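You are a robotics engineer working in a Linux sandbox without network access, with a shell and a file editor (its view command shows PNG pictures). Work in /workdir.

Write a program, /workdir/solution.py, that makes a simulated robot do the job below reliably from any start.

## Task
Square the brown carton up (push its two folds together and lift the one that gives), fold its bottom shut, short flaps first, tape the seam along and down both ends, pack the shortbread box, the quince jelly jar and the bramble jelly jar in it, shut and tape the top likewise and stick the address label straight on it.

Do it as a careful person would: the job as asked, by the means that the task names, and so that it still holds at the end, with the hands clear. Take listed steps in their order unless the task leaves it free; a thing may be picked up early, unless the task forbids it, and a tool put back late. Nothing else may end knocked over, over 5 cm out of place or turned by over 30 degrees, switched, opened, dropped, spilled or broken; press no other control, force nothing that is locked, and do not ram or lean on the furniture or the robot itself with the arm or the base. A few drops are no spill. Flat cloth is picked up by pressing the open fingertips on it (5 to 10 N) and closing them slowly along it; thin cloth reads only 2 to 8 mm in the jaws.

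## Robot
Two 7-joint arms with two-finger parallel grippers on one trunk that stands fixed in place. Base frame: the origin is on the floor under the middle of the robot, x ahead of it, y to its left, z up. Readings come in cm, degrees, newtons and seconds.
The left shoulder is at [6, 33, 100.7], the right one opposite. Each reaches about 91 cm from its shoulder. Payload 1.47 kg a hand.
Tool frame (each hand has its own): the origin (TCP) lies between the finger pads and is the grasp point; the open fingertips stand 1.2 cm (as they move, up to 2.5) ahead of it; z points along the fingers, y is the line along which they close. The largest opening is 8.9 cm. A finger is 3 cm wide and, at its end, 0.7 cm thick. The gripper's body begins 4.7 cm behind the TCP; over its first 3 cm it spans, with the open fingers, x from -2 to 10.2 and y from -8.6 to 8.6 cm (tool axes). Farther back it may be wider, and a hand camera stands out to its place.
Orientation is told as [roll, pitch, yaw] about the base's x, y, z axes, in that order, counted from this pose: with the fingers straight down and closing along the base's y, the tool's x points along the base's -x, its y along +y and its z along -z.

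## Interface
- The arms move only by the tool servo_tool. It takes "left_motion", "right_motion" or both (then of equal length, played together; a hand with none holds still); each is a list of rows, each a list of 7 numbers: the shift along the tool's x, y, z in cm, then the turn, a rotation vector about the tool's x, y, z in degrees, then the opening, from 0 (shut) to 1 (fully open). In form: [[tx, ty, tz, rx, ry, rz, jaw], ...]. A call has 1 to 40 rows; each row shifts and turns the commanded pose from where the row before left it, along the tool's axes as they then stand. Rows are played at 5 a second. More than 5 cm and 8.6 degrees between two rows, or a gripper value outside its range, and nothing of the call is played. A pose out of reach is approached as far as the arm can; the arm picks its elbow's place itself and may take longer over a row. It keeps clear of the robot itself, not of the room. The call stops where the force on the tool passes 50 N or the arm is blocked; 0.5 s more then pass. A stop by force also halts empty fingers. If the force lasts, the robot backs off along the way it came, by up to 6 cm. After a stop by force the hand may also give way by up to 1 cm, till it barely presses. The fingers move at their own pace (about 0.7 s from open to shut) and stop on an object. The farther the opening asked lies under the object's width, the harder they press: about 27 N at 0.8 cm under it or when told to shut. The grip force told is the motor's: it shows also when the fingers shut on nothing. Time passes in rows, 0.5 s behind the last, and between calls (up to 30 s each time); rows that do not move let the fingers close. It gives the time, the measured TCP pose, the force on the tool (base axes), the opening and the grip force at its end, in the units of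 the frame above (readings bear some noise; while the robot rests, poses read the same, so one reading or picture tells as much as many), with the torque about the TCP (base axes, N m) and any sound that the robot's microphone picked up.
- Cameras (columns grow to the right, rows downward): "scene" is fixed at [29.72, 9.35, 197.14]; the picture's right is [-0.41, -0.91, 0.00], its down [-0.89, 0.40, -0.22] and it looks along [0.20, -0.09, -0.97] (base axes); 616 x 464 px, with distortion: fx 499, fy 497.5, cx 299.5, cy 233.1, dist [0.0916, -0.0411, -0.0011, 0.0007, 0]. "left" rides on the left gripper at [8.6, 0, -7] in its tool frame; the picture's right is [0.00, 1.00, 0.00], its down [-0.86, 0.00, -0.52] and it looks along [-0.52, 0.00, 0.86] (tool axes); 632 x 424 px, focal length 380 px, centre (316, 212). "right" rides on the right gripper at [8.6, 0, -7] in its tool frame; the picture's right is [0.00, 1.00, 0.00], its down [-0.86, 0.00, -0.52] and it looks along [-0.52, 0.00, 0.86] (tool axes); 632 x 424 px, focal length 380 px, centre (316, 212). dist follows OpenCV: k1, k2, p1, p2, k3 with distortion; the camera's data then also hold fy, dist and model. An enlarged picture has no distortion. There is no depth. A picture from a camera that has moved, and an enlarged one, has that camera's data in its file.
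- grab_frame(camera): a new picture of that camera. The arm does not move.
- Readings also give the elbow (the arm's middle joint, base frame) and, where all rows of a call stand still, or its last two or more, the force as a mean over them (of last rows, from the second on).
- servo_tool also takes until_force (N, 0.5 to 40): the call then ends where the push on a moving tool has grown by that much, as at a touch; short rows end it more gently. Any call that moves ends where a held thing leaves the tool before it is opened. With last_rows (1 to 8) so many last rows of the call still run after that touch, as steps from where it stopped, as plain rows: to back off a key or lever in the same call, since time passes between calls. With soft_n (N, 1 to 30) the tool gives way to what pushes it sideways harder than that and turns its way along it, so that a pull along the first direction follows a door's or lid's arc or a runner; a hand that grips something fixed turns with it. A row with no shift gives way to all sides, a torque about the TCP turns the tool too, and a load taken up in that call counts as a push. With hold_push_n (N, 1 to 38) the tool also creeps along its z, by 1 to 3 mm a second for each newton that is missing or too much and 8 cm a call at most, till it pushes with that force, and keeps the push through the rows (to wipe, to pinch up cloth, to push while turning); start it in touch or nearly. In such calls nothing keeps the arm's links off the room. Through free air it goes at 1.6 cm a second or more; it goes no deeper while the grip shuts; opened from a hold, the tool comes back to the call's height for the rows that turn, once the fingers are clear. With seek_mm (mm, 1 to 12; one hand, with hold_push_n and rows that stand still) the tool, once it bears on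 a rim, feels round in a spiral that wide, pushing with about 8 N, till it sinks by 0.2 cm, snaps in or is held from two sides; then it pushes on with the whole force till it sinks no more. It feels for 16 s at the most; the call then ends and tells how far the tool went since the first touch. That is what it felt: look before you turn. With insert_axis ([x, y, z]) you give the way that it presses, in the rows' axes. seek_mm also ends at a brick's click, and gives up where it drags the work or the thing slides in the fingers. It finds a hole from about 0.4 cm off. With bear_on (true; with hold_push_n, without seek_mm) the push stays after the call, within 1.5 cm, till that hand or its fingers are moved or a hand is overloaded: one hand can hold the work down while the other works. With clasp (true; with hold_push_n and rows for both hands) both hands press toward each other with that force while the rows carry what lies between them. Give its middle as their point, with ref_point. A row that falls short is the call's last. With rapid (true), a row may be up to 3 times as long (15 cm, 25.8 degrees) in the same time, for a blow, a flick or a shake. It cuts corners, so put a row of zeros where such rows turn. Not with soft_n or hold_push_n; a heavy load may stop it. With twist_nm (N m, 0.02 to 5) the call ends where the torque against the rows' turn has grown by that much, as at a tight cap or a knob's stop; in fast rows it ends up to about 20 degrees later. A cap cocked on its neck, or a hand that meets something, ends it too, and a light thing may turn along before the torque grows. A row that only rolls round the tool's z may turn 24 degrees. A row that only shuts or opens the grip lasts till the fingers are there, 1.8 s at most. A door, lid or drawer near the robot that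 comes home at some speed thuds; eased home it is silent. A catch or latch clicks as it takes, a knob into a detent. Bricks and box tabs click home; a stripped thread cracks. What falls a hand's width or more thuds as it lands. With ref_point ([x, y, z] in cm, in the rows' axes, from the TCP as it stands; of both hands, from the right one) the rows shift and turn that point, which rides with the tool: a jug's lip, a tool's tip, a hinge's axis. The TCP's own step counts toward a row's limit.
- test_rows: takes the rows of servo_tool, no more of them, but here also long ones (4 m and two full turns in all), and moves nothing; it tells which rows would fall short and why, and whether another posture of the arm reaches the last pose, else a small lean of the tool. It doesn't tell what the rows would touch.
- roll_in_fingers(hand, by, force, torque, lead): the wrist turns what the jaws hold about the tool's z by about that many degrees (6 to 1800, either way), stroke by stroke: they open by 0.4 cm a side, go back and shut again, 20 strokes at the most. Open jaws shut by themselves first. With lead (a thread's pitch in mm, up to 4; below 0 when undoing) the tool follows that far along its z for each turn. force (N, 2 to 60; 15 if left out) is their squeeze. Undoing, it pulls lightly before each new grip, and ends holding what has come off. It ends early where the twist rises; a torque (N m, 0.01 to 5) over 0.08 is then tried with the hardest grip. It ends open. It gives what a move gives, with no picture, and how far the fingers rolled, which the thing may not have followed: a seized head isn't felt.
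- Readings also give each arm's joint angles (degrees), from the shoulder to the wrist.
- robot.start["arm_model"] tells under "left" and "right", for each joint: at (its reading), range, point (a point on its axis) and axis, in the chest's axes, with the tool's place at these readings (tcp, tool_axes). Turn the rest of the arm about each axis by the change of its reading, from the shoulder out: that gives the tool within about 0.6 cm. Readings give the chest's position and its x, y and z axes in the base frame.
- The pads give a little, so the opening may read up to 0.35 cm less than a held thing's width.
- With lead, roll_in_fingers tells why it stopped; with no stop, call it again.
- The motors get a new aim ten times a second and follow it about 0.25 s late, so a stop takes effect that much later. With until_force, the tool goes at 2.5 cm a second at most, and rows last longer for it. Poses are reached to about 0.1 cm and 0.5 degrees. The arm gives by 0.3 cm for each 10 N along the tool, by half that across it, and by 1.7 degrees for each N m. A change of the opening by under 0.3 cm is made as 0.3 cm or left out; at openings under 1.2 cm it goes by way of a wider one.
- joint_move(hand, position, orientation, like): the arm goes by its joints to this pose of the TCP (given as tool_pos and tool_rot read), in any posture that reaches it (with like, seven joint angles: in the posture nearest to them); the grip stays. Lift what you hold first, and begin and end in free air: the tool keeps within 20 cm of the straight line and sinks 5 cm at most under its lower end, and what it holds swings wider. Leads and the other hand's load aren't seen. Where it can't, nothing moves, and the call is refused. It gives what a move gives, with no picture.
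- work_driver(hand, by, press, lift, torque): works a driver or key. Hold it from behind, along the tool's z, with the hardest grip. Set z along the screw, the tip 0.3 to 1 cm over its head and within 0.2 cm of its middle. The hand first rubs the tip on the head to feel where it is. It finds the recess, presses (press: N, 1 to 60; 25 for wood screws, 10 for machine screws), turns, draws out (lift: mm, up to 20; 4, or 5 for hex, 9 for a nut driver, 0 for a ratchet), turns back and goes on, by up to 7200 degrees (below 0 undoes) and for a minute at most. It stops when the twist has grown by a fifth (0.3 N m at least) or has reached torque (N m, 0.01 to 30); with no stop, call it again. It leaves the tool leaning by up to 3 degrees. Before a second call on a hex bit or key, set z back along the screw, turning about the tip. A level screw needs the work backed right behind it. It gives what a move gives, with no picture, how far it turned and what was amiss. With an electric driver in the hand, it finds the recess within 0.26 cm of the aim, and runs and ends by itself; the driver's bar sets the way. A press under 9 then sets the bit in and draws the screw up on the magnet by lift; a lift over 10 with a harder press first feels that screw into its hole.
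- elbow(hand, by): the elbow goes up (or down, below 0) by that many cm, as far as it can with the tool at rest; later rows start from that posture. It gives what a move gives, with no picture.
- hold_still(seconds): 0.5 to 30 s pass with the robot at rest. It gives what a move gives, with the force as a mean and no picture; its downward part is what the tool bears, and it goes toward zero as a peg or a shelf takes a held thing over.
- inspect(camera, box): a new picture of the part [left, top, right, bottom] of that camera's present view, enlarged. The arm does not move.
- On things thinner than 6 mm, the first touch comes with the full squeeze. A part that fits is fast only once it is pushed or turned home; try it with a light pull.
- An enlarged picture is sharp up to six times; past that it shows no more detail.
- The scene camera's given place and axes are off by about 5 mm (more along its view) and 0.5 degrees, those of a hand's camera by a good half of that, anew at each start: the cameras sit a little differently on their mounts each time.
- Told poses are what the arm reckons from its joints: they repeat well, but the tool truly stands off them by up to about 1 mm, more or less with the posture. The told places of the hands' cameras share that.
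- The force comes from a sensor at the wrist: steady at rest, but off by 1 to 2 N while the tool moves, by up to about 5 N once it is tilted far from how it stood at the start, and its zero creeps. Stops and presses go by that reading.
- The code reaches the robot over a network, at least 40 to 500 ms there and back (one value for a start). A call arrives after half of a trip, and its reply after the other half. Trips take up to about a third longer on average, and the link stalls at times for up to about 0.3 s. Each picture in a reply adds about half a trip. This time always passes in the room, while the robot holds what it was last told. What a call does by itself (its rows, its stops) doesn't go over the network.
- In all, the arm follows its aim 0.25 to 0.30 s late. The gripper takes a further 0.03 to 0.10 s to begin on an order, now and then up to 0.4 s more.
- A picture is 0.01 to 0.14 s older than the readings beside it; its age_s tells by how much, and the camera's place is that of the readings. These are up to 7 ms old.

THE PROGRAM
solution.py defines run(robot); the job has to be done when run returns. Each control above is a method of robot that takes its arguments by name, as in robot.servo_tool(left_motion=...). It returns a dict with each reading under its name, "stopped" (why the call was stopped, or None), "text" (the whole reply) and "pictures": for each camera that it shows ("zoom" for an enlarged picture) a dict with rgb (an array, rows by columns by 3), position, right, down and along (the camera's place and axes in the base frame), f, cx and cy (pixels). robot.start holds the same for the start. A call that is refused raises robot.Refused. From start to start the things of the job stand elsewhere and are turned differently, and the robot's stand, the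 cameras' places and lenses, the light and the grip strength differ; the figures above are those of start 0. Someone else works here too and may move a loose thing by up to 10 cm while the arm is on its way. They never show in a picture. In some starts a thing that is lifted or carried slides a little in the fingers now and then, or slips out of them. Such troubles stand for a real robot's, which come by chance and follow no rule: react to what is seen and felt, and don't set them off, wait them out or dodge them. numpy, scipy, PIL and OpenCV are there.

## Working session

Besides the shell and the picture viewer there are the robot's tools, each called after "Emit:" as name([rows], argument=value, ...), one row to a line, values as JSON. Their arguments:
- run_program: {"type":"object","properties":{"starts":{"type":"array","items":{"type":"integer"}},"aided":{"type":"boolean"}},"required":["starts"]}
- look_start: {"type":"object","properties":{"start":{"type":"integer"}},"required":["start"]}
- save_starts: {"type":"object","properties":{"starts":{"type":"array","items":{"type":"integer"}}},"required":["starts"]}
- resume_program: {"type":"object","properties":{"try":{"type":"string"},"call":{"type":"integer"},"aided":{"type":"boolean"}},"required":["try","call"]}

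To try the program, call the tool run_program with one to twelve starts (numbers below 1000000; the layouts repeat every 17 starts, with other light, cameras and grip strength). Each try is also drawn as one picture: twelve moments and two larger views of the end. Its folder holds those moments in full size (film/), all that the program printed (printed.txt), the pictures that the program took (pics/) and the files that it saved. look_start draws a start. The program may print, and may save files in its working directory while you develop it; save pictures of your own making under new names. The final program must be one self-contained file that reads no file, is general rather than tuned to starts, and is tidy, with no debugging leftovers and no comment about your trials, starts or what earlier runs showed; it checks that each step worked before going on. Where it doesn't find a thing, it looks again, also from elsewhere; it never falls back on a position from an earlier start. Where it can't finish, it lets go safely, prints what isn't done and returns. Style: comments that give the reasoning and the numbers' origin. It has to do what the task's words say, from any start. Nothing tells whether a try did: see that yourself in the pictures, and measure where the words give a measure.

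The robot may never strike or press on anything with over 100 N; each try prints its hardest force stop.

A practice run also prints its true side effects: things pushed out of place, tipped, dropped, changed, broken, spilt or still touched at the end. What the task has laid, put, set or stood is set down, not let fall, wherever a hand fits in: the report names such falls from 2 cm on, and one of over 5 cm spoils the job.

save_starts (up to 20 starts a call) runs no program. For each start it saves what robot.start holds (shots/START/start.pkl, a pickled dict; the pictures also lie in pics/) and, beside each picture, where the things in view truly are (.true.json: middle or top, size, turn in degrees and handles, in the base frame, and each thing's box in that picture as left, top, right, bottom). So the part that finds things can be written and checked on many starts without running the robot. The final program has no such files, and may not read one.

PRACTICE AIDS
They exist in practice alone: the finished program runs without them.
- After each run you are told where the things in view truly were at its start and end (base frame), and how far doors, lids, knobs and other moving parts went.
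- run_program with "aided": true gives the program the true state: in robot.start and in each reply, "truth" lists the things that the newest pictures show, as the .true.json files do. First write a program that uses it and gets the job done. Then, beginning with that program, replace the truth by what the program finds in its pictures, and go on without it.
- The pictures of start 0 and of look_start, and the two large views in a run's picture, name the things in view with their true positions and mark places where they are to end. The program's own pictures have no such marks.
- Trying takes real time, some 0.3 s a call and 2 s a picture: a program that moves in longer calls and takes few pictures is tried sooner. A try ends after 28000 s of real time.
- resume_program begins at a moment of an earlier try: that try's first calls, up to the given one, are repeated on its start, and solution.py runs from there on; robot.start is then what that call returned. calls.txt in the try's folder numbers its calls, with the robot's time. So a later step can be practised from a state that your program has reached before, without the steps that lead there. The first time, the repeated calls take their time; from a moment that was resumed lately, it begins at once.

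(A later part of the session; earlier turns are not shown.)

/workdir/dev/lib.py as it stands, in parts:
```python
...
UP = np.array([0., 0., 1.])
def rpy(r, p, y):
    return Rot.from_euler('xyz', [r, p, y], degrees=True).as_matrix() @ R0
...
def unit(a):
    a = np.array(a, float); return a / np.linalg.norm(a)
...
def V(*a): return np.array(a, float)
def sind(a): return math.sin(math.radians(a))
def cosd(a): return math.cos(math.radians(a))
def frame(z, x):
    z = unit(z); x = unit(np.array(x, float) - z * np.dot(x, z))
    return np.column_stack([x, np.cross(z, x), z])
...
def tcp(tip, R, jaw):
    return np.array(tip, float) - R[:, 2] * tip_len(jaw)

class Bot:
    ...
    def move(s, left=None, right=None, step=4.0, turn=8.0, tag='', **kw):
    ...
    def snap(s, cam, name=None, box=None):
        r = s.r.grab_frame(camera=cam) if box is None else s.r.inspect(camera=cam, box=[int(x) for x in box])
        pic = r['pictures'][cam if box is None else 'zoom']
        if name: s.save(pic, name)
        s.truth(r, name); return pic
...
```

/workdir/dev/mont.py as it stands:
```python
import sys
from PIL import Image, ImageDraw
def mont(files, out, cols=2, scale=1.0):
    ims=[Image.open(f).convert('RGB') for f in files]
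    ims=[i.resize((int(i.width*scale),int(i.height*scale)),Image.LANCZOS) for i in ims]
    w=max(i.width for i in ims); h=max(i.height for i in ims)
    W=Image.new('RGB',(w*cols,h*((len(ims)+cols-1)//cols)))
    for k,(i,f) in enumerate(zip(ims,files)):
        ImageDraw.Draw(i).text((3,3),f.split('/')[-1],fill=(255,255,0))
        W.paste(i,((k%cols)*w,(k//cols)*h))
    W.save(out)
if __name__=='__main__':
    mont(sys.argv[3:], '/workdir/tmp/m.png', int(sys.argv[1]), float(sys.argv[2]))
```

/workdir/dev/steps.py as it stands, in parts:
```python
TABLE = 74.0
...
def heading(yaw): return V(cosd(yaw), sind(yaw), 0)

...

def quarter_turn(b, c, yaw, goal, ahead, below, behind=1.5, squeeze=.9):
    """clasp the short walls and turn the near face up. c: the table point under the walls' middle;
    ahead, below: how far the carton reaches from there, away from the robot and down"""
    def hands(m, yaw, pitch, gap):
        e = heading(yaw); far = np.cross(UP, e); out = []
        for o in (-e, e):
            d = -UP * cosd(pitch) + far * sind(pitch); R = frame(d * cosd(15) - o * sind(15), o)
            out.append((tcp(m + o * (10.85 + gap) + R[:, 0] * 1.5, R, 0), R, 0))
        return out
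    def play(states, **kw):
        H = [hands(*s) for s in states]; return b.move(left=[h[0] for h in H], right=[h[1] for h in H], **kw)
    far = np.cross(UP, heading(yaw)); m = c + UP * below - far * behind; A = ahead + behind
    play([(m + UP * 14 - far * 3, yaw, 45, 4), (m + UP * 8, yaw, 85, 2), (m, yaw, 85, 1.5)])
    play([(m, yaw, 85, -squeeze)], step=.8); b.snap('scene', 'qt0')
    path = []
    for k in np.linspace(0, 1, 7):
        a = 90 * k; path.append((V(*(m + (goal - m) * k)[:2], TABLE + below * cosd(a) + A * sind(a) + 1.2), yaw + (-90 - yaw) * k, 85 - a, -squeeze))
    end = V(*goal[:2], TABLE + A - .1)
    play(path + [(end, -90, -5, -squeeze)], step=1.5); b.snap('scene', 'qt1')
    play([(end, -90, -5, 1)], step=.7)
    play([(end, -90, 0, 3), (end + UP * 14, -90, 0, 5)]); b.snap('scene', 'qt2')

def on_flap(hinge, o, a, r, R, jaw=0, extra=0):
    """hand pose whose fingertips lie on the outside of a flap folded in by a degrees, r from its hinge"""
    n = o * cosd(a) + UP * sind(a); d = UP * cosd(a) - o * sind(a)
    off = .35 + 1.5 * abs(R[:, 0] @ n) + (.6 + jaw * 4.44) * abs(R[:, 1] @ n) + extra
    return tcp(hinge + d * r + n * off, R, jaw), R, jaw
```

View /workdir/tmp/m.png

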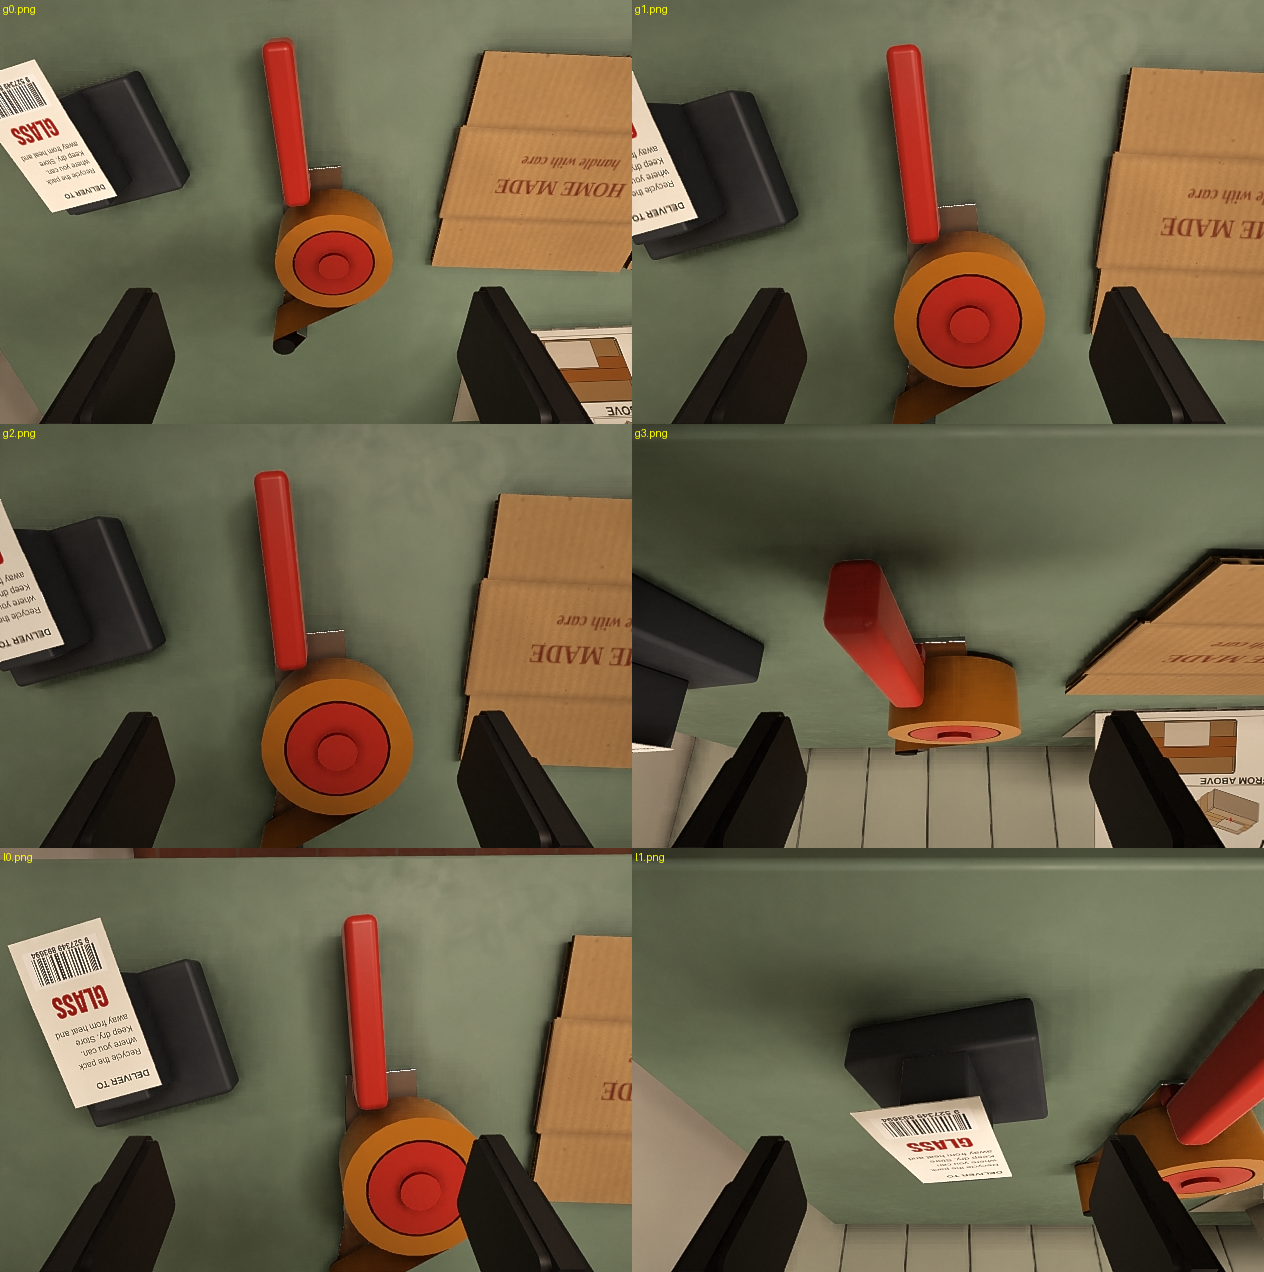

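```bash
cd /workdir/dev && python3 - <<'E'
import re
s=open('steps.py').read()
i=s.index('def quarter_turn'); j=s.index('def on_flap')
new='''def quarter_turn(b, c, yaw, goal, ahead, below, behind=1.5, above=1.5, squeeze=.9, toe=45, p0=65, jaw=.4):
    """clasp the short walls and turn the near face up. c: the table point under the walls' middle;
    ahead, below: how far the carton reaches from there, away from the robot and down"""
    def hands(m, yaw, pitch, gap):
        e = heading(yaw); far = np.cross(UP, e); out = []
        for o in (-e, e):
            d = -UP * cosd(pitch) + far * sind(pitch); R = frame(d * cosd(toe) - o * sind(toe), o)
            out.append((tcp(m + o * (10.85 + gap) + R[:, 0] * 1.5, R, jaw), R, jaw))
        return out
    def play(states, **kw):
        H = [hands(*s) for s in states]; return b.move(left=[h[0] for h in H], right=[h[1] for h in H], **kw)
    far = np.cross(UP, heading(yaw)); m = c + UP * (below + above) - far * behind; A = ahead + behind; B = below + above
    play([(m + UP * 14 - far * 3, yaw, 30, 4), (m + UP * 6, yaw, p0, 2), (m, yaw, p0, 1.5)])
    play([(m, yaw, p0, -squeeze)], step=.8); b.snap('scene', 'qt0')
    path = []
    for k in np.linspace(0, 1, 7):
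        a = 90 * k; path.append((V(*(m + (goal - m) * k)[:2], TABLE + B * cosd(a) + A * sind(a) + 1.2), yaw + (-90 - yaw) * k, p0 - a, -squeeze))
    end = V(*goal[:2], TABLE + A - .1)
    play(path + [(end, -90, p0 - 90, -squeeze)], step=1.5); b.snap('scene', 'qt1')
    play([(end, -90, p0 - 90, 1)], step=.7)
    play([(end, -90, p0 - 90, 3), (end + UP * 14, -90, 0, 5)]); b.snap('scene', 'qt2')

def short_flaps(b, c, yaw, top=148):
    e = heading(yaw)
    Rs = [frame(-UP * cosd(15) - o * sind(15), o) for o in (-e, e)]
    def both(As, extra=0, **kw):
        P = [[on_flap(c + o * 10.5, o, a, np.interp(a, (0, 60, 90), (5.2, 4.3, 4.3)), R, 0, extra) for a in As] for o, R in zip((-e, e), Rs)]
        b.move(left=P[0], right=P[1], **kw)
    both([0], 2.5)
    for a in (30, 60, 90, 120, top):
        both([a - 20, a - 10, a], step=1); b.snap('scene')
    both([125, 105, 90], step=1); both([90], 12); b.snap('scene', 'sf1')

def long_flaps(b, c, yaw, top=88):
    e = heading(yaw); far = np.cross(UP, e)
    Rs = [frame(-UP * cosd(38) - o * sind(38), o) for o in (-e, e)]
    def pose(o, R, a, extra, z=0):
        n = o * cosd(a) + UP * sind(a); d = UP * cosd(a) - o * sind(a)
        low = c + o * 6 + d * np.interp(a, (0, 60, 90), (4.0, 3.5, 3.3)) + n * (.35 + extra) + o * .6 + UP * z
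        return tcp(low - R[:, 0] * 1.5, R, 0), R, 0
    def both(As, extra=0, z=0, **kw):
        P = [[pose(o, R, a, extra, z) for a in As] for o, R in zip((-far, far), Rs)]
        b.move(left=P[0], right=P[1], **kw)
    both([0], 1.5, 8); both([0], 1.5); b.snap('scene', 'lf0')
    for a in (20, 40, 60, 75, top):
        both([a - 10, a], step=1); b.snap('scene', f'lf{a}')
    both([70, 50, 30], step=1); both([30], 1, 10); b.snap('scene', 'lf1')

'''
open('steps.py','w').write(s[:i]+new+s[j:])
E
cat > e17.py <<'E'
def flat(b):
    b.snap('scene'); t = b.T['brown carton']; return V(*t['centre'][:2], TABLE), t['yaw']
def standing(b, z):
    c, yaw = flat(b); c = c + np.cross(UP, heading(yaw)) * 6.17; c[2] = z; return c, yaw
def run(robot):
    b = Bot(robot); b.joints = True
    quarter_turn(b, *flat(b), V(63, 2, TABLE), 10.65, 6.35)
    b.joints = False
    short_flaps(b, *standing(b, 88.8))
    long_flaps(b, *standing(b, 89.2))
E
./mk steps.py e17.py; grep -n "" ../runs/024_start17/calls.txt | sed -n 24,42p; grep -n "sqend" -A3 ../runs/024_start17/printed.txt | cut -c1-200
```

```text
24:24 45.7 s grab_frame
25:25 47.3 s servo_tool
26:26 48.2 s servo_tool
27:27 48.4 s grab_frame
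28:28 50.1 s servo_tool
29:29 50.3 s grab_frame
30:30 53.7 s servo_tool
31:31 55.8 s servo_tool
32:32 56.0 s grab_frame
33:33 56.5 s grab_frame
34:34 62.4 s servo_tool
35:35 63.7 s servo_tool
36:36 63.9 s grab_frame
37:37 67.8 s servo_tool
38:38 68.0 s grab_frame
39:39 69.4 s servo_tool
40:40 71.1 s servo_tool
41:41 71.3 s grab_frame
16:   TRUTH sqend ([61.8, -3.8, 74.2], -88.0, 0, [21.0, 9.1, 0.4]) {'bbf': 0.0, 'btf': 0.0, 'bw': 95.7, 'fbf': 0.1, 'lbf': 0.0, 'lw': 84.3, 'rbf': -0.0, 'rtf': -0.0}
17-   TRUTH None ([61.8, -3.8, 74.2], -88.0, 0, [21.0, 9.1, 0.4]) {'bbf': 0.0, 'btf': 0.0, 'bw': 95.7, 'fbf': 0.1, 'lbf': 0.0, 'lw': 84.3, 'rbf': -0.0, 'rtf': -0.0}
18-[62.4]  L [57.84, 10.49, 80.58] [85.4, -1.5, -103.0] F[1.0, -0.7, -2.9] T[-0.21, -0.44, 0.08] w0.0 j[16, 64, 16, 124, 10, -95, 78] R [58.8, -18.33, 80.5] [-85.2, -1.2, 106.8] F[0.1, -0.1, -0.1] T[0
19-[63.7]  L [58.06, 8.93, 80.58] [85.4, -1.0, -101.9] F[-0.4, 11.9, -0.8] T[-0.16, -0.45, 0.33] w0.0 j[17, 65, 18, 122, 14, -94, 77] R [58.93, -16.8, 80.53] [-85.3, -1.0, 105.6] F[0.0, -11.9, 0.4] T[
```

Emit:
resume_program(try="024_start17", call=32, aided=true)

```text
start 17: the program ran to its end; ended at 106 s after 41 calls; force stops 5, the hardest at 68 N; side effects: parcel back bottom is still touched; parcel front bottom is still touched; picture: runs/026_start17/film.png
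truly, at the start (base frame, cm): brown carton middle [69.4, 10.8, 74.2], turned -93.0 degrees; shortbread box middle [64.6, 41.2, 76.2], turned -163.0 degrees; brown carton inside top [65.5, 11.0, 80.3], turned -93.0 degrees; quince jelly jar middle [55.6, 31.9, 77.0], turned -65.0 degrees; bramble jelly jar middle [71.6, 27.9, 77.0], turned -4.0 degrees; address label middle [62.9, -43.2, 81.5], turned -75.0 degrees; brown carton right bottom flap middle [61.4, -5.4, 74.4], turned to -0.0 degrees (shut 90.0, open 0.0); brown carton back bottom flap middle [61.3, -0.9, 75.0], turned to 0.0 degrees (shut 90.0, open 0.0); brown carton left bottom flap middle [62.4, 15.6, 74.8], turned to 0.0 degrees (shut 90.0, open 0.0); brown carton front bottom flap middle [61.8, 11.1, 74.2], turned to 0.0 degrees (shut 90.0, open 0.0); brown carton back wall middle [68.9, -1.2, 75.0], turned to 178.0 degrees (shut 90.0, open 0.0); brown carton left wall middle [69.6, 15.3, 74.8], turned to 2.0 degrees (shut 90.0, open 0.0); red tape gun middle [71.9, -23.8, 76.9], turned 5.0 degrees; brown carton back top flap middle [76.5, -1.5, 75.0], turned to 0.0 degrees (shut 90.0, open 0.0); brown carton left top flap middle [76.9, 15.0, 74.8], turned to 0.0 degrees (shut 90.0, open 0.0)
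truly, at the end (base frame, cm): brown carton middle [55.8, 2.2, 94.3], turned -91.0 degrees; shortbread box middle [64.6, 41.2, 76.2], turned -163.0 degrees; quince jelly jar middle [55.6, 31.9, 77.0], turned -65.0 degrees; bramble jelly jar middle [71.6, 27.9, 77.0], turned -4.0 degrees; brown carton back bottom flap middle [67.0, 1.7, 102.7], turned to 10.8 degrees (shut 90.0, open 0.0); brown carton front bottom flap middle [55.8, 2.0, 101.9], turned to 10.3 degrees (shut 90.0, open 0.0); brown carton back wall middle [68.1, 1.9, 95.2], turned to 90.2 degrees (shut 90.0, open 0.0); brown carton left bottom flap middle [61.8, 9.7, 100.1], turned to 70.3 degrees (shut 90.0, open 0.0); brown carton right bottom flap middle [61.5, -5.8, 99.6], turned to 74.6 degrees (shut 90.0, open 0.0); brown carton left wall middle [62.2, 12.7, 94.9], turned to 89.8 degrees (shut 90.0, open 0.0); brown carton back top flap middle [68.6, 2.0, 87.5], turned to 0.7 degrees (shut 90.0, open 0.0); brown carton front top flap middle [56.4, 2.3, 86.7], turned to 1.0 degrees (shut 90.0, open 0.0); brown carton left top flap middle [62.7, 12.8, 87.7], turned to 0.0 degrees (shut 90.0, open 0.0); red tape gun middle [71.9, -23.8, 76.9], turned 5.0 degrees; leaflet middle [98.7, 16.6, 87.3], turned -87.0 degrees
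truly, parts that move: brown carton right bottom flap turns from 90 (shut) to 0 (open) degrees: -0 at the start, -0 to 142.6 on the way, 74.6 at the end; brown carton back bottom flap turns from 90 (shut) to 0 (open) degrees: 0 at the start, 0 to 10.8 on the way, 10.8 at the end; brown carton left bottom flap turns from 90 (shut) to 0 (open) degrees: 0 at the start, 0 to 131.1 on the way, 70.3 at the end; brown carton front bottom flap turns from 90 (shut) to 0 (open) degrees: 0 at the start, 0 to 10.3 on the way, 10.3 at the end; brown carton back wall turns from 90 (shut) to 0 (open) degrees: 178 at the start, 45 to 178 on the way, 90.2 at the end; brown carton left wall turns from 90 (shut) to 0 (open) degrees: 2 at the start, 2 to 135 on the way, 89.8 at the end; brown carton back top flap turns from 90 (shut) to 0 (open) degrees: 0 at the start, 0 to 0.7 on the way, 0.7 at the end; brown carton left top flap turns from 90 (shut) to 0 (open) degrees: 0 at the start, 0 to 0 on the way, 0 at the end
.9, 'ftf': 0.9, 'lbf': 69.0, 'ltf': 0.0, 'lw': 89.7, 'rbf': 74.7}
[98.4]  L [55.15, 1.54, 96.01] [-1.5, -38.6, -91.9] F[-4.2, -1.1, 0.9] T[0.11, -0.06, 0.0] w0.0 j R [68.46, 0.49, 95.86] [-4.4, -38.0, 89.5] F[2.8, 0.0, -0.6] T[-0.03, -0.15, -0.07] w0.0 j stops so far: 2, the hardest at 61 N stopped in row 5 (left hand): the force on the tool passed its limit at 61 N (the readings are from after the stop); the commanded pose is now the mea
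   TRUTH lf60 ([55.6, 1.2, 84.6], -94.0, 90, [21.0, 9.1, 0.4]) {'bbf': 8.9, 'btf': 0.3, 'bw': 90.2, 'fbf': 9.3, 'ftf': 1.2, 'lbf': 69.3, 'ltf': 0.0, 'lw': 89.9, 'rbf': 74.7}
[100.4]  L [55.27, 1.51, 95.97] [-1.4, -38.9, -92.4] F[-4.7, -0.9, 1.3] T[0.14, 0.04, -0.08] w0.0 j R [68.53, 0.38, 95.84] [-5.5, -38.2, 89.8] F[4.1, 0.3, -0.6] T[-0.05, -0.16, -0.07] w0.0 j stops so far: 3, the hardest at 64 N stopped in row 5 (left hand): the force on the tool passed its limit at 64 N (the readings are from after the stop); the commanded pose is now the mea
   TRUTH lf75 ([55.7, 1.0, 84.6], -94.0, 90, [21.0, 9.1, 0.4]) {'bbf': 9.5, 'btf': 0.4, 'bw': 90.2, 'fbf': 9.3, 'ftf': 1.1, 'lbf': 69.5, 'ltf': 0.0, 'lw': 89.8, 'rbf': 74.7}
[102.4]  L [55.39, 1.45, 95.91] [-0.8, -39.3, -92.8] F[-4.3, -0.7, 0.5] T[0.1, 0.05, -0.08] w0.0 j R [68.68, 0.17, 95.83] [-6.5, -38.2, 90.0] F[4.0, 0.4, 0.2] T[-0.05, -0.11, -0.05] w0.0 j stops so far: 4, the hardest at 68 N stopped in row 5 (left hand): the force on the tool passed its limit at 68 N (the readings are from after the stop); the commanded pose is now the mea
   TRUTH lf88 ([55.9, 0.9, 84.6], -95.0, 90, [21.0, 9.1, 0.4]) {'bbf': 9.1, 'btf': 0.7, 'bw': 90.2, 'fbf': 9.5, 'ftf': 0.7, 'lbf': 69.8, 'ltf': 0.0, 'lw': 89.8, 'rbf': 74.7}
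[104.4]  L [55.52, 1.3, 95.9] [-1.2, -39.3, -92.7] F[-4.5, -0.4, 1.4] T[0.08, 0.01, -0.06] w0.0 j R [68.72, -0.06, 95.81] [-5.9, -38.3, 89.6] F[4.4, 0.0, -0.6] T[-0.02, -0.06, 0.01] w0.0 j stops so far: 5, the hardest at 68 N stopped in row 5 (left hand): the force on the tool passed its limit at 67 N (the readings are from after the stop); the commanded pose is now the mea
[105.7]  L [54.72, 2.27, 105.53] [-0.9, -38.0, -90.2] F[-17.2, -1.9, -1.2] T[0.13, 0.21, -0.1] w0.0 j R [67.94, 1.8, 106.09] [-0.5, -37.8, 89.7] F[16.5, 0.8, 0.1] T[0.01, -0.3, -0.1] w0.0 j stops so far: 5, the hardest at 68 N
   TRUTH lf1 ([55.8, 2.2, 94.3], -91.0, 86, [21.0, 9.1, 0.4]) {'bbf': 10.8, 'btf': 0.7, 'bw': 90.2, 'fbf': 10.2, 'ftf': 1.0, 'lbf': 70.3, 'ltf': 0.0, 'lw': 89.8, 'rbf': 74.6}
```

```bash
cd /workdir && cut -c1-250 runs/026_start17/printed.txt | head -42
```

```text
   TRUTH None ([61.8, -3.8, 74.2], -88.0, 0, [21.0, 9.1, 0.4]) {'bbf': 0.0, 'btf': 0.0, 'bw': 95.7, 'fbf': 0.1, 'lbf': 0.0, 'lw': 84.3, 'rbf': -0.0, 'rtf': -0.0}
[60.9]  L [59.29, 11.32, 82.16] [72.1, -17.3, -130.2] F[0.4, -1.1, -2.5] T[-0.29, -0.24, 0.04] w3.55 j[11, 25, 1, 132, 139, 54, -57] R [60.19, -19.04, 82.09] [-71.7, -17.4, 134.1] F[0.2, 0.6, -0.2] T[-0.01, -0.03, -0.03] w3.47 j[-6, 26, 5, 130, 120, 
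[62.2]  L [59.32, 9.72, 82.07] [71.7, -17.1, -129.4] F[-0.4, 8.6, -1.3] T[-0.2, -0.25, 0.11] w3.59 j[13, 26, 2, 131, 143, 52, -58] R [60.23, -17.51, 82.06] [-71.5, -17.3, 133.1] F[0.0, -9.1, 0.8] T[0.02, -0.09, -0.16] w3.47 j[-4, 26, 6, 130, 124, 56,
   TRUTH qt0 ([62.0, -3.9, 74.2], -88.0, 0, [21.0, 9.1, 0.4]) {'bbf': 0.0, 'bw': 90.5, 'fbf': 0.1, 'lbf': 0.0, 'ltf': 0.0, 'lw': 89.6, 'rbf': -0.0, 'rtf': -0.0, 'rw': 89.6}
[66.4]  L [63.52, 15.72, 86.74] [-33.1, -39.6, -67.0] F[-1.2, 10.1, 0.4] T[0.17, -0.12, -0.18] w3.59 j[3, 46, -4, 75, 47, 86, 85] R [63.46, -11.57, 86.76] [33.0, -39.3, 67.2] F[-0.6, -11.0, 3.9] T[0.0, -0.01, -0.01] w3.47 j[3, 46, 2, 75, 46, 82, 89]
   TRUTH qt1 ([55.6, 2.0, 84.7], -90.0, 90, [21.0, 9.1, 0.4]) {'bbf': 0.0, 'btf': 0.1, 'bw': 90.9, 'fbf': 0.1, 'lbf': 0.0, 'ltf': 0.0, 'lw': 89.2, 'rbf': -0.0, 'rtf': -0.0, 'rw': 89.1}
[68.2]  L [63.28, 16.65, 86.66] [-33.5, -40.0, -67.1] F[-1.0, -1.6, 0.2] T[0.17, -0.09, -0.05] w3.55 j[2, 46, -4, 75, 47, 87, 84] R [63.18, -12.57, 86.57] [33.7, -39.6, 66.9] F[-0.7, 0.7, 0.1] T[-0.09, -0.09, -0.07] w3.47 j[2, 46, 2, 76, 46, 83, 88]
[70.7]  L [62.98, 20.66, 100.76] [-0.1, -45.0, -89.9] F[-0.4, -1.5, -0.5] T[0.08, -0.03, -0.02] w3.55 j[0, 21, -5, 92, 48, 78, 70] R [62.94, -16.61, 100.65] [0.3, -44.7, 89.7] F[-0.1, 0.6, -0.2] T[-0.05, -0.03, -0.01] w3.47 j[0, 21, 1, 93, 47, 73, 74
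   TRUTH qt2 ([55.4, 1.9, 84.6], -89.0, 90, [21.0, 9.1, 0.4]) {'bbf': 0.0, 'bw': 91.5, 'fbf': 0.1, 'lbf': 0.0, 'ltf': 0.0, 'lw': 88.5, 'rbf': -0.0, 'rtf': -0.0, 'rw': 88.5}
   TRUTH None ([55.4, 1.9, 84.6], -89.0, 90, [21.0, 9.1, 0.4]) {'bbf': 0.0, 'bw': 91.5, 'fbf': 0.1, 'lbf': 0.0, 'ltf': 0.0, 'lw': 88.5, 'rbf': -0.0, 'rtf': -0.0, 'rw': 88.5}
[73.9]  L [61.31, 17.43, 96.4] [0.0, -14.9, -89.1] F[-0.3, -0.5, 0.0] T[0.06, -0.04, -0.02] w0.0 j R [61.76, -13.42, 96.33] [0.2, -14.7, 90.9] F[-0.1, 0.2, 0.0] T[-0.02, -0.03, -0.01] w0.0 j
[76.2]  L [61.43, 12.16, 96.04] [0.1, -14.7, -89.0] F[-0.5, 3.3, 0.0] T[0.12, -0.06, -0.01] w0.0 j R [61.74, -8.15, 95.93] [0.3, -14.5, 90.8] F[0.3, -3.9, -0.2] T[-0.08, -0.02, -0.02] w0.0 j
   TRUTH None ([55.5, 2.2, 84.6], -90.0, 90, [21.0, 9.1, 0.4]) {'bbf': 0.0, 'btf': 0.2, 'bw': 91.6, 'fbf': 0.1, 'ftf': 0.5, 'lbf': 29.7, 'ltf': 0.0, 'lw': 88.4, 'rbf': 26.6, 'rtf': -0.0}
[78.4]  L [61.44, 9.67, 94.32] [0.2, -15.1, -89.2] F[-0.2, -0.3, 3.2] T[0.04, -0.02, -0.02] w0.0 j R [61.7, -5.73, 94.15] [0.0, -14.8, 91.0] F[1.0, -1.0, 3.1] T[-0.03, -0.07, -0.05] w0.0 j
   TRUTH None ([55.4, 2.6, 84.6], -90.0, 90, [21.0, 9.1, 0.4]) {'bbf': 0.0, 'btf': 0.2, 'bw': 91.6, 'fbf': 0.1, 'ftf': 0.7, 'lbf': 56.9, 'ltf': 0.0, 'lw': 88.4, 'rbf': 54.8}
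[80.2]  L [61.49, 8.75, 92.28] [0.2, -14.9, -89.2] F[-0.8, 0.2, 4.4] T[0.15, 0.08, -0.04] w0.0 j R [61.71, -4.83, 92.33] [-0.1, -14.7, 91.0] F[0.0, -1.4, 6.1] T[-0.16, -0.06, -0.03] w0.0 j
   TRUTH None ([55.5, 2.6, 84.6], -90.0, 90, [21.0, 9.1, 0.4]) {'bbf': 0.0, 'btf': 0.5, 'bw': 91.5, 'fbf': 0.1, 'ftf': 0.3, 'lbf': 79.9, 'ltf': 0.0, 'lw': 88.5, 'rbf': 76.3}
[81.8]  L [61.5, 8.65, 90.59] [0.3, -14.9, -89.1] F[0.0, 0.4, 4.0] T[0.14, 0.0, -0.03] w0.0 j R [61.72, -4.59, 90.55] [0.0, -14.7, 91.1] F[0.7, -0.4, 5.5] T[-0.09, -0.04, 0.0] w0.0 j
   TRUTH None ([55.5, 2.6, 84.6], -90.0, 90, [21.0, 9.1, 0.4]) {'bbf': 0.0, 'btf': 0.7, 'bw': 91.5, 'fbf': 0.1, 'ftf': 0.2, 'lbf': 105.6, 'ltf': 0.0, 'lw': 88.5, 'rbf': 112.7}
[83.4]  L [61.49, 9.12, 88.81] [0.3, -15.0, -89.2] F[0.0, -1.6, 3.2] T[0.12, -0.02, -0.02] w0.0 j R [61.6, -4.97, 88.71] [0.1, -14.9, 91.2] F[-0.2, 1.6, 3.2] T[-0.02, -0.06, -0.01] w0.0 j
   TRUTH None ([55.5, 2.6, 84.6], -90.0, 90, [21.0, 9.1, 0.4]) {'bbf': 0.0, 'btf': 0.5, 'bw': 91.5, 'fbf': 0.1, 'ftf': 0.4, 'lbf': 131.1, 'ltf': 0.0, 'lw': 88.5, 'rbf': 142.6}
[86.2]  L [61.43, 8.88, 91.99] [0.1, -14.9, -89.1] F[0.7, -0.7, 1.5] T[0.09, -0.01, -0.04] w0.0 j R [61.58, -4.8, 91.84] [0.2, -14.6, 90.9] F[0.0, -0.8, 1.6] T[-0.04, -0.09, -0.01] w0.0 j
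[88.3]  L [61.41, 8.85, 103.88] [0.0, -14.9, -89.0] F[-0.2, -0.8, 0.1] T[0.11, -0.01, -0.02] w0.0 j R [61.61, -4.69, 103.75] [0.3, -14.7, 90.9] F[0.0, 0.4, 0.0] T[-0.05, 0.0, -0.01] w0.0 j
   TRUTH sf1 ([55.3, 2.6, 84.6], -90.0, 90, [21.0, 9.1, 0.4]) {'bbf': 0.0, 'btf': 0.4, 'bw': 92.2, 'fbf': 0.1, 'ftf': 1.2, 'lbf': 68.1, 'ltf': 0.0, 'lw': 87.8, 'rbf': 74.8}
   TRUTH None ([55.3, 2.6, 84.6], -90.0, 90, [21.0, 9.1, 0.4]) {'bbf': 0.0, 'btf': 0.4, 'bw': 92.2, 'fbf': 0.1, 'ftf': 1.2, 'lbf': 68.1, 'ltf': 0.0, 'lw': 87.8, 'rbf': 74.8}
[90.4]  L [53.02, 2.92, 104.04] [0.2, -38.1, -90.1] F[-0.6, -1.2, 0.2] T[0.14, -0.04, -0.01] w0.0 j R [69.84, 2.37, 103.98] [0.3, -37.6, 90.2] F[-0.5, 0.8, 0.4] T[-0.1, -0.08, -0.04] w0.0 j
[92.3]  L [53.06, 2.97, 96.19] [0.1, -38.1, -90.1] F[-0.5, -1.1, -0.5] T[0.07, -0.05, 0.0] w0.0 j R [69.9, 2.35, 95.94] [0.3, -37.8, 90.1] F[-0.2, 0.2, 0.1] T[-0.05, -0.03, -0.02] w0.0 j
   TRUTH lf0 ([55.3, 2.6, 84.6], -90.0, 90, [21.0, 9.1, 0.4]) {'bbf': 0.0, 'btf': 0.4, 'bw': 92.2, 'fbf': 0.1, 'ftf': 1.2, 'lbf': 68.1, 'ltf': 0.0, 'lw': 87.8, 'rbf': 74.8}
[94.4]  L [54.83, 2.3, 96.03] [-1.0, -38.2, -90.6] F[-23.3, 0.3, 8.4] T[0.1, 0.2, -0.15] w0.0 j R [68.15, 1.63, 96.06] [-1.6, -37.8, 90.0] F[22.3, 2.1, -0.8] T[-0.03, -0.44, -0.2] w0.0 j
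   TRUTH lf20 ([55.6, 2.0, 84.6], -92.0, 89, [21.0, 9.1, 0.4]) {'bbf': 10.1, 'btf': 0.4, 'bw': 90.3, 'fbf': 9.4, 'ftf': 0.3, 'lbf': 68.6, 'ltf': 0.0, 'lw': 89.7, 'rbf': 74.7}
[96.3]  L [54.95, 1.84, 96.04] [-2.0, -38.5, -91.1] F[-3.8, -0.8, 1.6] T[0.14, -0.01, -0.05] w0.0 j R [68.37, 0.9, 95.92] [-4.2, -38.0, 89.9] F[2.8, 0.2, -0.2] T[-0.08, -0.13, -0.06] w0.0 j stops so far: 1, the hardest at 50 N stopped in row 2 (left 
   TRUTH lf40 ([55.6, 1.4, 84.6], -93.0, 90, [21.0, 9.1, 0.4]) {'bbf': 8.8, 'btf': 0.4, 'bw': 90.3, 'fbf': 8.9, 'ftf': 0.9, 'lbf': 69.0, 'ltf': 0.0, 'lw': 89.7, 'rbf': 74.7}
[98.4]  L [55.15, 1.54, 96.01] [-1.5, -38.6, -91.9] F[-4.2, -1.1, 0.9] T[0.11, -0.06, 0.0] w0.0 j R [68.46, 0.49, 95.86] [-4.4, -38.0, 89.5] F[2.8, 0.0, -0.6] T[-0.03, -0.15, -0.07] w0.0 j stops so far: 2, the hardest at 61 N stopped in row 5 (left h
   TRUTH lf60 ([55.6, 1.2, 84.6], -94.0, 90, [21.0, 9.1, 0.4]) {'bbf': 8.9, 'btf': 0.3, 'bw': 90.2, 'fbf': 9.3, 'ftf': 1.2, 'lbf': 69.3, 'ltf': 0.0, 'lw': 89.9, 'rbf': 74.7}
[100.4]  L [55.27, 1.51, 95.97] [-1.4, -38.9, -92.4] F[-4.7, -0.9, 1.3] T[0.14, 0.04, -0.08] w0.0 j R [68.53, 0.38, 95.84] [-5.5, -38.2, 89.8] F[4.1, 0.3, -0.6] T[-0.05, -0.16, -0.07] w0.0 j stops so far: 3, the hardest at 64 N stopped in row 5 (left
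   TRUTH lf75 ([55.7, 1.0, 84.6], -94.0, 90, [21.0, 9.1, 0.4]) {'bbf': 9.5, 'btf': 0.4, 'bw': 90.2, 'fbf': 9.3, 'ftf': 1.1, 'lbf': 69.5, 'ltf': 0.0, 'lw': 89.8, 'rbf': 74.7}
[102.4]  L [55.39, 1.45, 95.91] [-0.8, -39.3, -92.8] F[-4.3, -0.7, 0.5] T[0.1, 0.05, -0.08] w0.0 j R [68.68, 0.17, 95.83] [-6.5, -38.2, 90.0] F[4.0, 0.4, 0.2] T[-0.05, -0.11, -0.05] w0.0 j stops so far: 4, the hardest at 68 N stopped in row 5 (left h
   TRUTH lf88 ([55.9, 0.9, 84.6], -95.0, 90, [21.0, 9.1, 0.4]) {'bbf': 9.1, 'btf': 0.7, 'bw': 90.2, 'fbf': 9.5, 'ftf': 0.7, 'lbf': 69.8, 'ltf': 0.0, 'lw': 89.8, 'rbf': 74.7}
[104.4]  L [55.52, 1.3, 95.9] [-1.2, -39.3, -92.7] F[-4.5, -0.4, 1.4] T[0.08, 0.01, -0.06] w0.0 j R [68.72, -0.06, 95.81] [-5.9, -38.3, 89.6] F[4.4, 0.0, -0.6] T[-0.02, -0.06, 0.01] w0.0 j stops so far: 5, the hardest at 68 N stopped in row 5 (left h
[105.7]  L [54.72, 2.27, 105.53] [-0.9, -38.0, -90.2] F[-17.2, -1.9, -1.2] T[0.13, 0.21, -0.1] w0.0 j R [67.94, 1.8, 106.09] [-0.5, -37.8, 89.7] F[16.5, 0.8, 0.1] T[0.01, -0.3, -0.1] w0.0 j stops so far: 5, the hardest at 68 N
   TRUTH lf1 ([55.8, 2.2, 94.3], -91.0, 86, [21.0, 9.1, 0.4]) {'bbf': 10.8, 'btf': 0.7, 'bw': 90.2, 'fbf': 10.2, 'ftf': 1.0, 'lbf': 70.3, 'ltf': 0.0, 'lw': 89.8, 'rbf': 74.6}
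```

```bash
cd /workdir/dev
python3 - <<'E'
s=open('steps.py').read()
i=s.index('def short_flaps'); j=s.index('def on_flap')
new='''def shut_flaps(b, c, yaw):
    """c: middle of the carton's mouth at the height of the short flaps' creases"""
    e = heading(yaw); far = np.cross(UP, e)
    def span(o, A, B, out):
        """hand whose inner fingertip edges have their lower corners at A (near) and B (far)"""
        y = unit(B - A); gap = min(np.linalg.norm(B - A), 8.88); j = gap / 8.88
        d = np.cross(y, o); d *= -np.sign(d[2])
        R = frame(d * cosd(out) - o * sind(out), o)
        return tcp((A + B) / 2 - R[:, 0] * 1.5, R, j), R, j
    def P(o, y, x, z): return c + o * y + far * x + UP * z
    def short(o, a, r, extra=0, phi=15):
        n = o * cosd(a) + UP * sind(a); d = UP * cosd(a) - o * sind(a)
        A = P(o, 10.5, -1.2, 0); p, R, j = span(o, A, A + (far * cosd(phi) + UP * sind(phi)) * 8.88, 15)
        off = .35 + 1.5 * abs(R[:, 0] @ n) + .15 * sind(a) + extra
        return p + R[:, 0] * 1.5 + d * r + n * off, R, j
    def both(f, args, **kw): return b.move(left=[f(-e, *a) for a in args], right=[f(e, *a) for a in args], **kw)
    both(short, [(0, 12, 2.5), (0, 5, 2.5)])
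    both(short, [(0, 5), (15, 5), (30, 4.7), (45, 4.3), (60, 4)], step=1); b.snap('scene', 'sf60')
    both(short, [(75, 3.8), (90, 3.7), (96, 3.7)], step=.6); b.snap('scene', 'sf90'); b.snap('left', 'sf90l')
    def long(a, r):
        return 6 - r * sind(a) + .35 * cosd(a), .4 + r * cosd(a) + .35 * sind(a)
    def far_flap(o, a, r):
        return span(o, P(o, 8.2, -1.2, .25), P(o, 8.2, *long(a, r)), 15)
    for grp in ([(5, 3.2), (15, 3.7), (30, 3.8)], [(45, 3.7), (60, 3.5)], [(75, 3.3), (85, 3.2), (92, 3.2)]):
        both(far_flap, grp, step=.5, turn=3); b.snap('scene', f'ff{grp[-1][0]}')
    o = -e
    def near_flap(a, r, press, lift=0, out=25):
        x, z = long(a, r); return span(o, P(o, 7.5, -x, z + lift), P(o, 7.5, 1.3, .85 - press + lift), out)
    p, R, j = b.cmd['left'] + (1,)
    b.move(left=[(p + UP * 8, R, .5), near_flap(-10, 3.2, 0, 8), near_flap(-10, 3.2, 0, 1)]); b.snap('scene', 'nf0')
    b.move(left=[near_flap(-10, 3.2, .5)], step=.5); b.snap('scene', 'nf1')
    p, R = b.cmd['right']; b.move(right=[(p + UP * 10, R), (V(45, -25, 105), rpy(0, 0, 90), 1)])
    for grp in ([(5, 3.2), (15, 3.7), (30, 3.8)], [(45, 3.7), (60, 3.5)], [(75, 3.3), (85, 3.2), (95, 3.2)]):
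        b.move(left=[near_flap(a, r, .5) for a, r in grp], step=.5, turn=3); b.snap('scene', f'nf{grp[-1][0]}')
    b.snap('left', 'nfl')

'''
open('steps.py','w').write(s[:i]+new+s[j:])
E
cat > e18.py <<'E'
def flat(b):
    b.snap('scene'); t = b.T['brown carton']; return V(*t['centre'][:2], TABLE), t['yaw']
def standing(b, z):
    c, yaw = flat(b); c = c + np.cross(UP, heading(yaw)) * 6.17; c[2] = z; return c, yaw
def run(robot):
    b = Bot(robot); b.joints = False
    shut_flaps(b, *standing(b, 88.8))
E
./mk steps.py e18.py; sed -n 40,44p ../runs/026_start17/calls.txt
```

```text
40 70.7 s servo_tool
41 70.9 s grab_frame
42 71.4 s grab_frame
43 73.9 s servo_tool
44 76.2 s servo_tool
```

Emit:
resume_program(try="026_start17", call=41, aided=true)

```text
start 17: the program ran to its end; ended at 107 s after 26 calls; force stops 0; side effects: parcel left bottom is still touched; parcel back bottom is still touched; parcel does not stay where it was left; picture: runs/027_start17/film.png
truly, at the start (base frame, cm): brown carton middle [69.4, 10.8, 74.2], turned -93.0 degrees; shortbread box middle [64.6, 41.2, 76.2], turned -163.0 degrees; brown carton inside top [65.5, 11.0, 80.3], turned -93.0 degrees; quince jelly jar middle [55.6, 31.9, 77.0], turned -65.0 degrees; bramble jelly jar middle [71.6, 27.9, 77.0], turned -4.0 degrees; address label middle [62.9, -43.2, 81.5], turned -75.0 degrees; brown carton right bottom flap middle [61.4, -5.4, 74.4], turned to -0.0 degrees (shut 90.0, open 0.0); brown carton back bottom flap middle [61.3, -0.9, 75.0], turned to 0.0 degrees (shut 90.0, open 0.0); brown carton left bottom flap middle [62.4, 15.6, 74.8], turned to 0.0 degrees (shut 90.0, open 0.0); brown carton front bottom flap middle [61.8, 11.1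, 74.2], turned to 0.0 degrees (shut 90.0, open 0.0); brown carton back wall middle [68.9, -1.2, 75.0], turned to 178.0 degrees (shut 90.0, open 0.0); brown carton left wall middle [69.6, 15.3, 74.8], turned to 2.0 degrees (shut 90.0, open 0.0); red tape gun middle [71.9, -23.8, 76.9], turned 5.0 degrees; brown carton back top flap middle [76.5, -1.5, 75.0], turned to 0.0 degrees (shut 90.0, open 0.0); brown carton left top flap middle [76.9, 15.0, 74.8], turned to 0.0 degrees (shut 90.0, open 0.0)
truly, at the end (base frame, cm): brown carton middle [48.2, 6.1, 84.9], turned -104.0 degrees; shortbread box middle [64.6, 41.2, 76.2], turned -163.0 degrees; brown carton inside top [54.2, 4.8, 88.9], turned -104.0 degrees; quince jelly jar middle [55.6, 31.9, 77.0], turned -65.0 degrees; address label middle [62.9, -43.2, 81.5], turned -75.0 degrees; brown carton back bottom flap middle [60.0, 3.6, 92.6], turned to 4.7 degrees (shut 90.0, open 0.0); brown carton left bottom flap middle [56.3, 13.0, 90.7], turned to 50.2 degrees (shut 90.0, open 0.0); brown carton back wall middle [60.3, 3.2, 85.0], turned to 89.8 degrees (shut 90.0, open 0.0); brown carton left wall middle [56.8, 15.1, 84.5], turned to 90.2 degrees (shut 90.0, open 0.0); brown carton front bottom flap middle [48.2, 6.5, 92.5], turned to -1.4 degrees (shut 90.0, open 0.0); brown carton right bottom flap middle [52.2, -3.4, 91.7], turned to 42.6 degrees (shut 90.0, open 0.0); brown carton back top flap middle [60.6, 2.8, 77.4], turned to -6.8 degrees (shut 90.0, open 0.0); brown carton right wall middle [51.7, -5.7, 85.4], turned to 90.2 degrees (shut 90.0, open 0.0); brown carton right top flap middle [51.7, -6.0, 78.2], turned to -0.4 degrees (shut 90.0, open 0.0); red tape gun middle [71.9, -23.8, 76.9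], turned 5.0 degrees; label stand middle [65.5, -42.5, 77.7], turned -75.0 degrees
truly, parts that move: brown carton right bottom flap turns from 90 (shut) to 0 (open) degrees: -0 at the start, -0 to 77.6 on the way, 42.6 at the end; brown carton back bottom flap turns from 90 (shut) to 0 (open) degrees: 0 at the start, -0.5 to 12.4 on the way, 4.7 at the end; brown carton left bottom flap turns from 90 (shut) to 0 (open) degrees: 0 at the start, 0 to 81 on the way, 50.2 at the end; brown carton front bottom flap turns from 90 (shut) to 0 (open) degrees: 0 at the start, -8.1 to 0.1 on the way, -1.4 at the end; brown carton back wall turns from 90 (shut) to 0 (open) degrees: 178 at the start, 89.8 to 178 on the way, 89.8 at the end; brown carton left wall turns from 90 (shut) to 0 (open) degrees: 2 at the start, 2 to 90.2 on the way, 90.2 at the end; brown carton back top flap turns from 90 (shut) to 0 (open) degrees: 0 at the start, -6.8 to 1.4 on the way, -6.8 at the end; brown carton left top flap turns from 90 (shut) to 0 (open) degrees: 0 at the start, -0.1 to 1.2 on the way, 0.9 at the end
5, 'lbf': 81.0, 'ltf': 0.0, 'lw': 89.2, 'rbf': 76.3, 'rw': 89.2}
[86.1]  L [61.33, 9.2, 92.77] [28.0, -13.3, -96.1] F[2.2, -0.2, 4.8] T[0.04, 0.01, -0.02] w4.91 j R [61.41, -5.23, 92.47] [-27.8, -13.8, 98.2] F[1.4, 0.5, 4.3] T[0.0, 0.0, -0.03] w4.99 j
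   TRUTH ff60 ([51.9, 2.3, 84.2], -90.0, 88, [21.0, 9.1, 0.4]) {'bbf': 12.4, 'btf': -0.6, 'bw': 90.1, 'fbf': -1.4, 'lbf': 77.3, 'ltf': -0.1, 'lw': 89.9, 'rbf': 74.1, 'rw': 89.9}
[88.9]  L [61.99, 9.21, 92.12] [6.4, -15.0, -90.9] F[1.1, -0.8, 5.0] T[0.1, 0.01, -0.03] w4.02 j R [62.15, -5.31, 91.82] [-5.7, -15.0, 92.7] F[0.1, 0.2, 3.2] T[-0.02, 0.01, 0.02] w4.17 j
   TRUTH ff92 ([51.7, 2.3, 84.3], -90.0, 88, [21.0, 9.1, 0.4]) {'bbf': 3.8, 'btf': -0.0, 'bw': 90.7, 'fbf': -1.4, 'lbf': 76.5, 'ltf': -0.1, 'lw': 89.3, 'rbf': 75.0, 'rw': 89.3}
[92.0]  L [59.44, 8.26, 94.84] [-17.6, -24.2, -82.2] F[1.9, -5.0, 15.8] T[0.45, -0.44, -0.19] w8.27 j
   TRUTH nf0 ([50.7, 2.4, 84.2], -89.0, 88, [21.0, 9.1, 0.4]) {'bbf': 6.4, 'btf': -2.2, 'bw': 91.9, 'fbf': -1.4, 'ftf': 5.5, 'lbf': 45.1, 'ltf': 1.2, 'lw': 88.1, 'rbf': 75.8, 'rw': 88.1}
[93.8]  L [59.55, 7.97, 94.19] [-20.0, -23.8, -80.9] F[-2.0, -6.4, 26.6] T[0.77, -0.74, -0.03] w8.03 j
   TRUTH nf1 ([50.7, 2.4, 84.2], -89.0, 88, [21.0, 9.1, 0.4]) {'bbf': 6.3, 'btf': -2.2, 'bw': 91.9, 'fbf': -1.4, 'ftf': 5.5, 'lbf': 45.1, 'ltf': 1.2, 'lw': 88.1, 'rbf': 75.6, 'rw': 88.1}
[97.8]  R [44.94, -24.94, 104.68] [-0.1, -0.1, 90.3] F[-0.1, 0.2, 0.0] T[-0.02, -0.02, 0.01] w8.89 j
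[100.3]  L [61.29, 8.77, 93.69] [-32.7, -21.0, -76.1] F[-0.8, -2.3, 14.5] T[0.62, -0.51, -0.14] w7.18 j
   TRUTH nf30 ([50.4, 5.6, 85.5], -97.0, 91, [21.0, 9.1, 0.4]) {'bbf': -0.5, 'btf': 0.1, 'bw': 95.1, 'fbf': -1.4, 'ftf': 5.5, 'lbf': 44.9, 'ltf': 0.9, 'lw': 84.9, 'rbf': 42.6, 'rw': 84.9}
[102.8]  L [61.84, 8.95, 93.53] [-26.0, -22.4, -78.6] F[-0.9, -2.1, 15.3] T[0.57, -0.34, -0.09] w5.42 j
   TRUTH nf60 ([50.1, 5.5, 85.2], -97.0, 90, [21.0, 9.1, 0.4]) {'bbf': -0.3, 'btf': -0.9, 'bw': 95.0, 'fbf': -1.4, 'ftf': 6.4, 'lbf': 44.9, 'ltf': 0.9, 'lw': 85.0, 'rbf': 42.6, 'rw': 85.0}
[105.8]  L [60.97, 8.76, 93.32] [-1.1, -25.3, -88.7] F[1.3, -5.4, 18.6] T[0.32, 0.32, 0.04] w4.64 j
   TRUTH nf95 ([48.2, 6.1, 84.9], -104.0, 89, [21.0, 9.1, 0.4]) {'bbf': 4.7, 'btf': -6.8, 'bw': 89.8, 'fbf': -1.4, 'lbf': 50.1, 'ltf': 0.9, 'lw': 90.2, 'rbf': 42.6, 'rw': 90.2}
   TRUTH nfl ([48.2, 6.1, 84.9], -104.0, 89, [21.0, 9.1, 0.4]) {'bbf': 4.7, 'btf': -6.8, 'bw': 89.8, 'fbf': -1.4, 'lbf': 50.2, 'lw': 90.2, 'rbf': 42.6, 'rw': 90.2}
```

```bash
cd /workdir && cut -c1-230 runs/027_start17/printed.txt | head -12; python3 dev/mont.py 2 1 runs/027_start17/sf90l.png runs/027_start17/sf90.png
```

```text
   TRUTH None ([55.4, 1.9, 84.6], -89.0, 90, [21.0, 9.1, 0.4]) {'bbf': 0.0, 'bw': 91.5, 'fbf': 0.1, 'lbf': 0.0, 'ltf': 0.0, 'lw': 88.5, 'rbf': -0.0, 'rtf': -0.0, 'rw': 88.5}
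[73.5]  L [64.13, 17.19, 96.1] [15.6, -14.5, -93.2] F[0.0, -0.5, -0.7] T[0.02, -0.02, 0.0] w8.89 j R [64.68, -13.03, 96.05] [-15.4, -14.6, 94.9] F[-0.3, 0.3, 0.1] T[-0.07, -0.04, -0.02] w8.89 j
[76.5]  L [64.27, 9.93, 94.04] [15.5, -14.4, -93.3] F[-0.6, 2.5, 1.2] T[0.03, 0.08, -0.15] w8.89 j R [64.52, -5.71, 93.99] [-15.3, -14.6, 95.0] F[-0.1, -2.1, 2.6] T[-0.03, 0.12, 0.09] w8.93 j
   TRUTH sf60 ([55.4, 2.5, 84.6], -90.0, 90, [21.0, 9.1, 0.4]) {'bbf': 0.0, 'btf': 0.7, 'bw': 92.5, 'fbf': 0.1, 'ftf': 0.5, 'lbf': 58.2, 'rbf': 53.5}
[78.8]  L [64.27, 9.15, 92.24] [15.1, -14.5, -93.2] F[-0.7, 2.0, 6.6] T[0.13, 0.5, -0.13] w8.89 j R [64.49, -4.79, 92.09] [-15.0, -14.8, 95.0] F[-0.9, -0.5, 6.1] T[-0.07, 0.35, 0.05] w8.97 j
   TRUTH sf90 ([55.4, 2.5, 84.6], -90.0, 90, [21.0, 9.1, 0.4]) {'bbf': 0.0, 'btf': 1.1, 'bw': 92.5, 'fbf': -3.5, 'ftf': 0.1, 'lbf': 76.9, 'rbf': 74.9}
   TRUTH sf90l ([55.4, 2.5, 84.6], -90.0, 90, [21.0, 9.1, 0.4]) {'bbf': 0.0, 'btf': 1.1, 'bw': 92.5, 'fbf': -3.5, 'ftf': 0.1, 'lbf': 77.0, 'ltf': 0.0, 'lw': 87.5, 'rbf': 75.0, 'rw': 87.5}
[82.3]  L [62.1, 9.22, 93.59] [32.6, -12.6, -97.3] F[1.6, 0.8, 2.0] T[0.04, 0.13, -0.02] w6.59 j R [62.24, -5.01, 93.52] [-33.4, -12.6, 99.1] F[0.4, -1.0, 4.7] T[-0.1, 0.08, -0.02] w6.67 j stopped in row 8 (left hand): the held th
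[84.3]  L [61.83, 9.2, 92.98] [33.8, -12.5, -97.5] F[1.4, 0.2, 4.1] T[0.07, 0.22, -0.01] w6.75 j R [61.99, -5.04, 92.73] [-33.9, -13.1, 99.8] F[-0.2, 0.1, 3.0] T[0.01, -0.04, -0.03] w6.79 j
   TRUTH ff30 ([52.6, 2.5, 84.2], -91.0, 87, [21.0, 9.1, 0.4]) {'bbf': 4.6, 'btf': 1.4, 'bw': 90.8, 'fbf': -5.5, 'lbf': 81.0, 'ltf': 0.0, 'lw': 89.2, 'rbf': 76.3, 'rw': 89.2}
[86.1]  L [61.33, 9.2, 92.77] [28.0, -13.3, -96.1] F[2.2, -0.2, 4.8] T[0.04, 0.01, -0.02] w4.91 j R [61.41, -5.23, 92.47] [-27.8, -13.8, 98.2] F[1.4, 0.5, 4.3] T[0.0, 0.0, -0.03] w4.99 j
   TRUTH ff60 ([51.9, 2.3, 84.2], -90.0, 88, [21.0, 9.1, 0.4]) {'bbf': 12.4, 'btf': -0.6, 'bw': 90.1, 'fbf': -1.4, 'lbf': 77.3, 'ltf': -0.1, 'lw': 89.9, 'rbf': 74.1, 'rw': 89.9}
```

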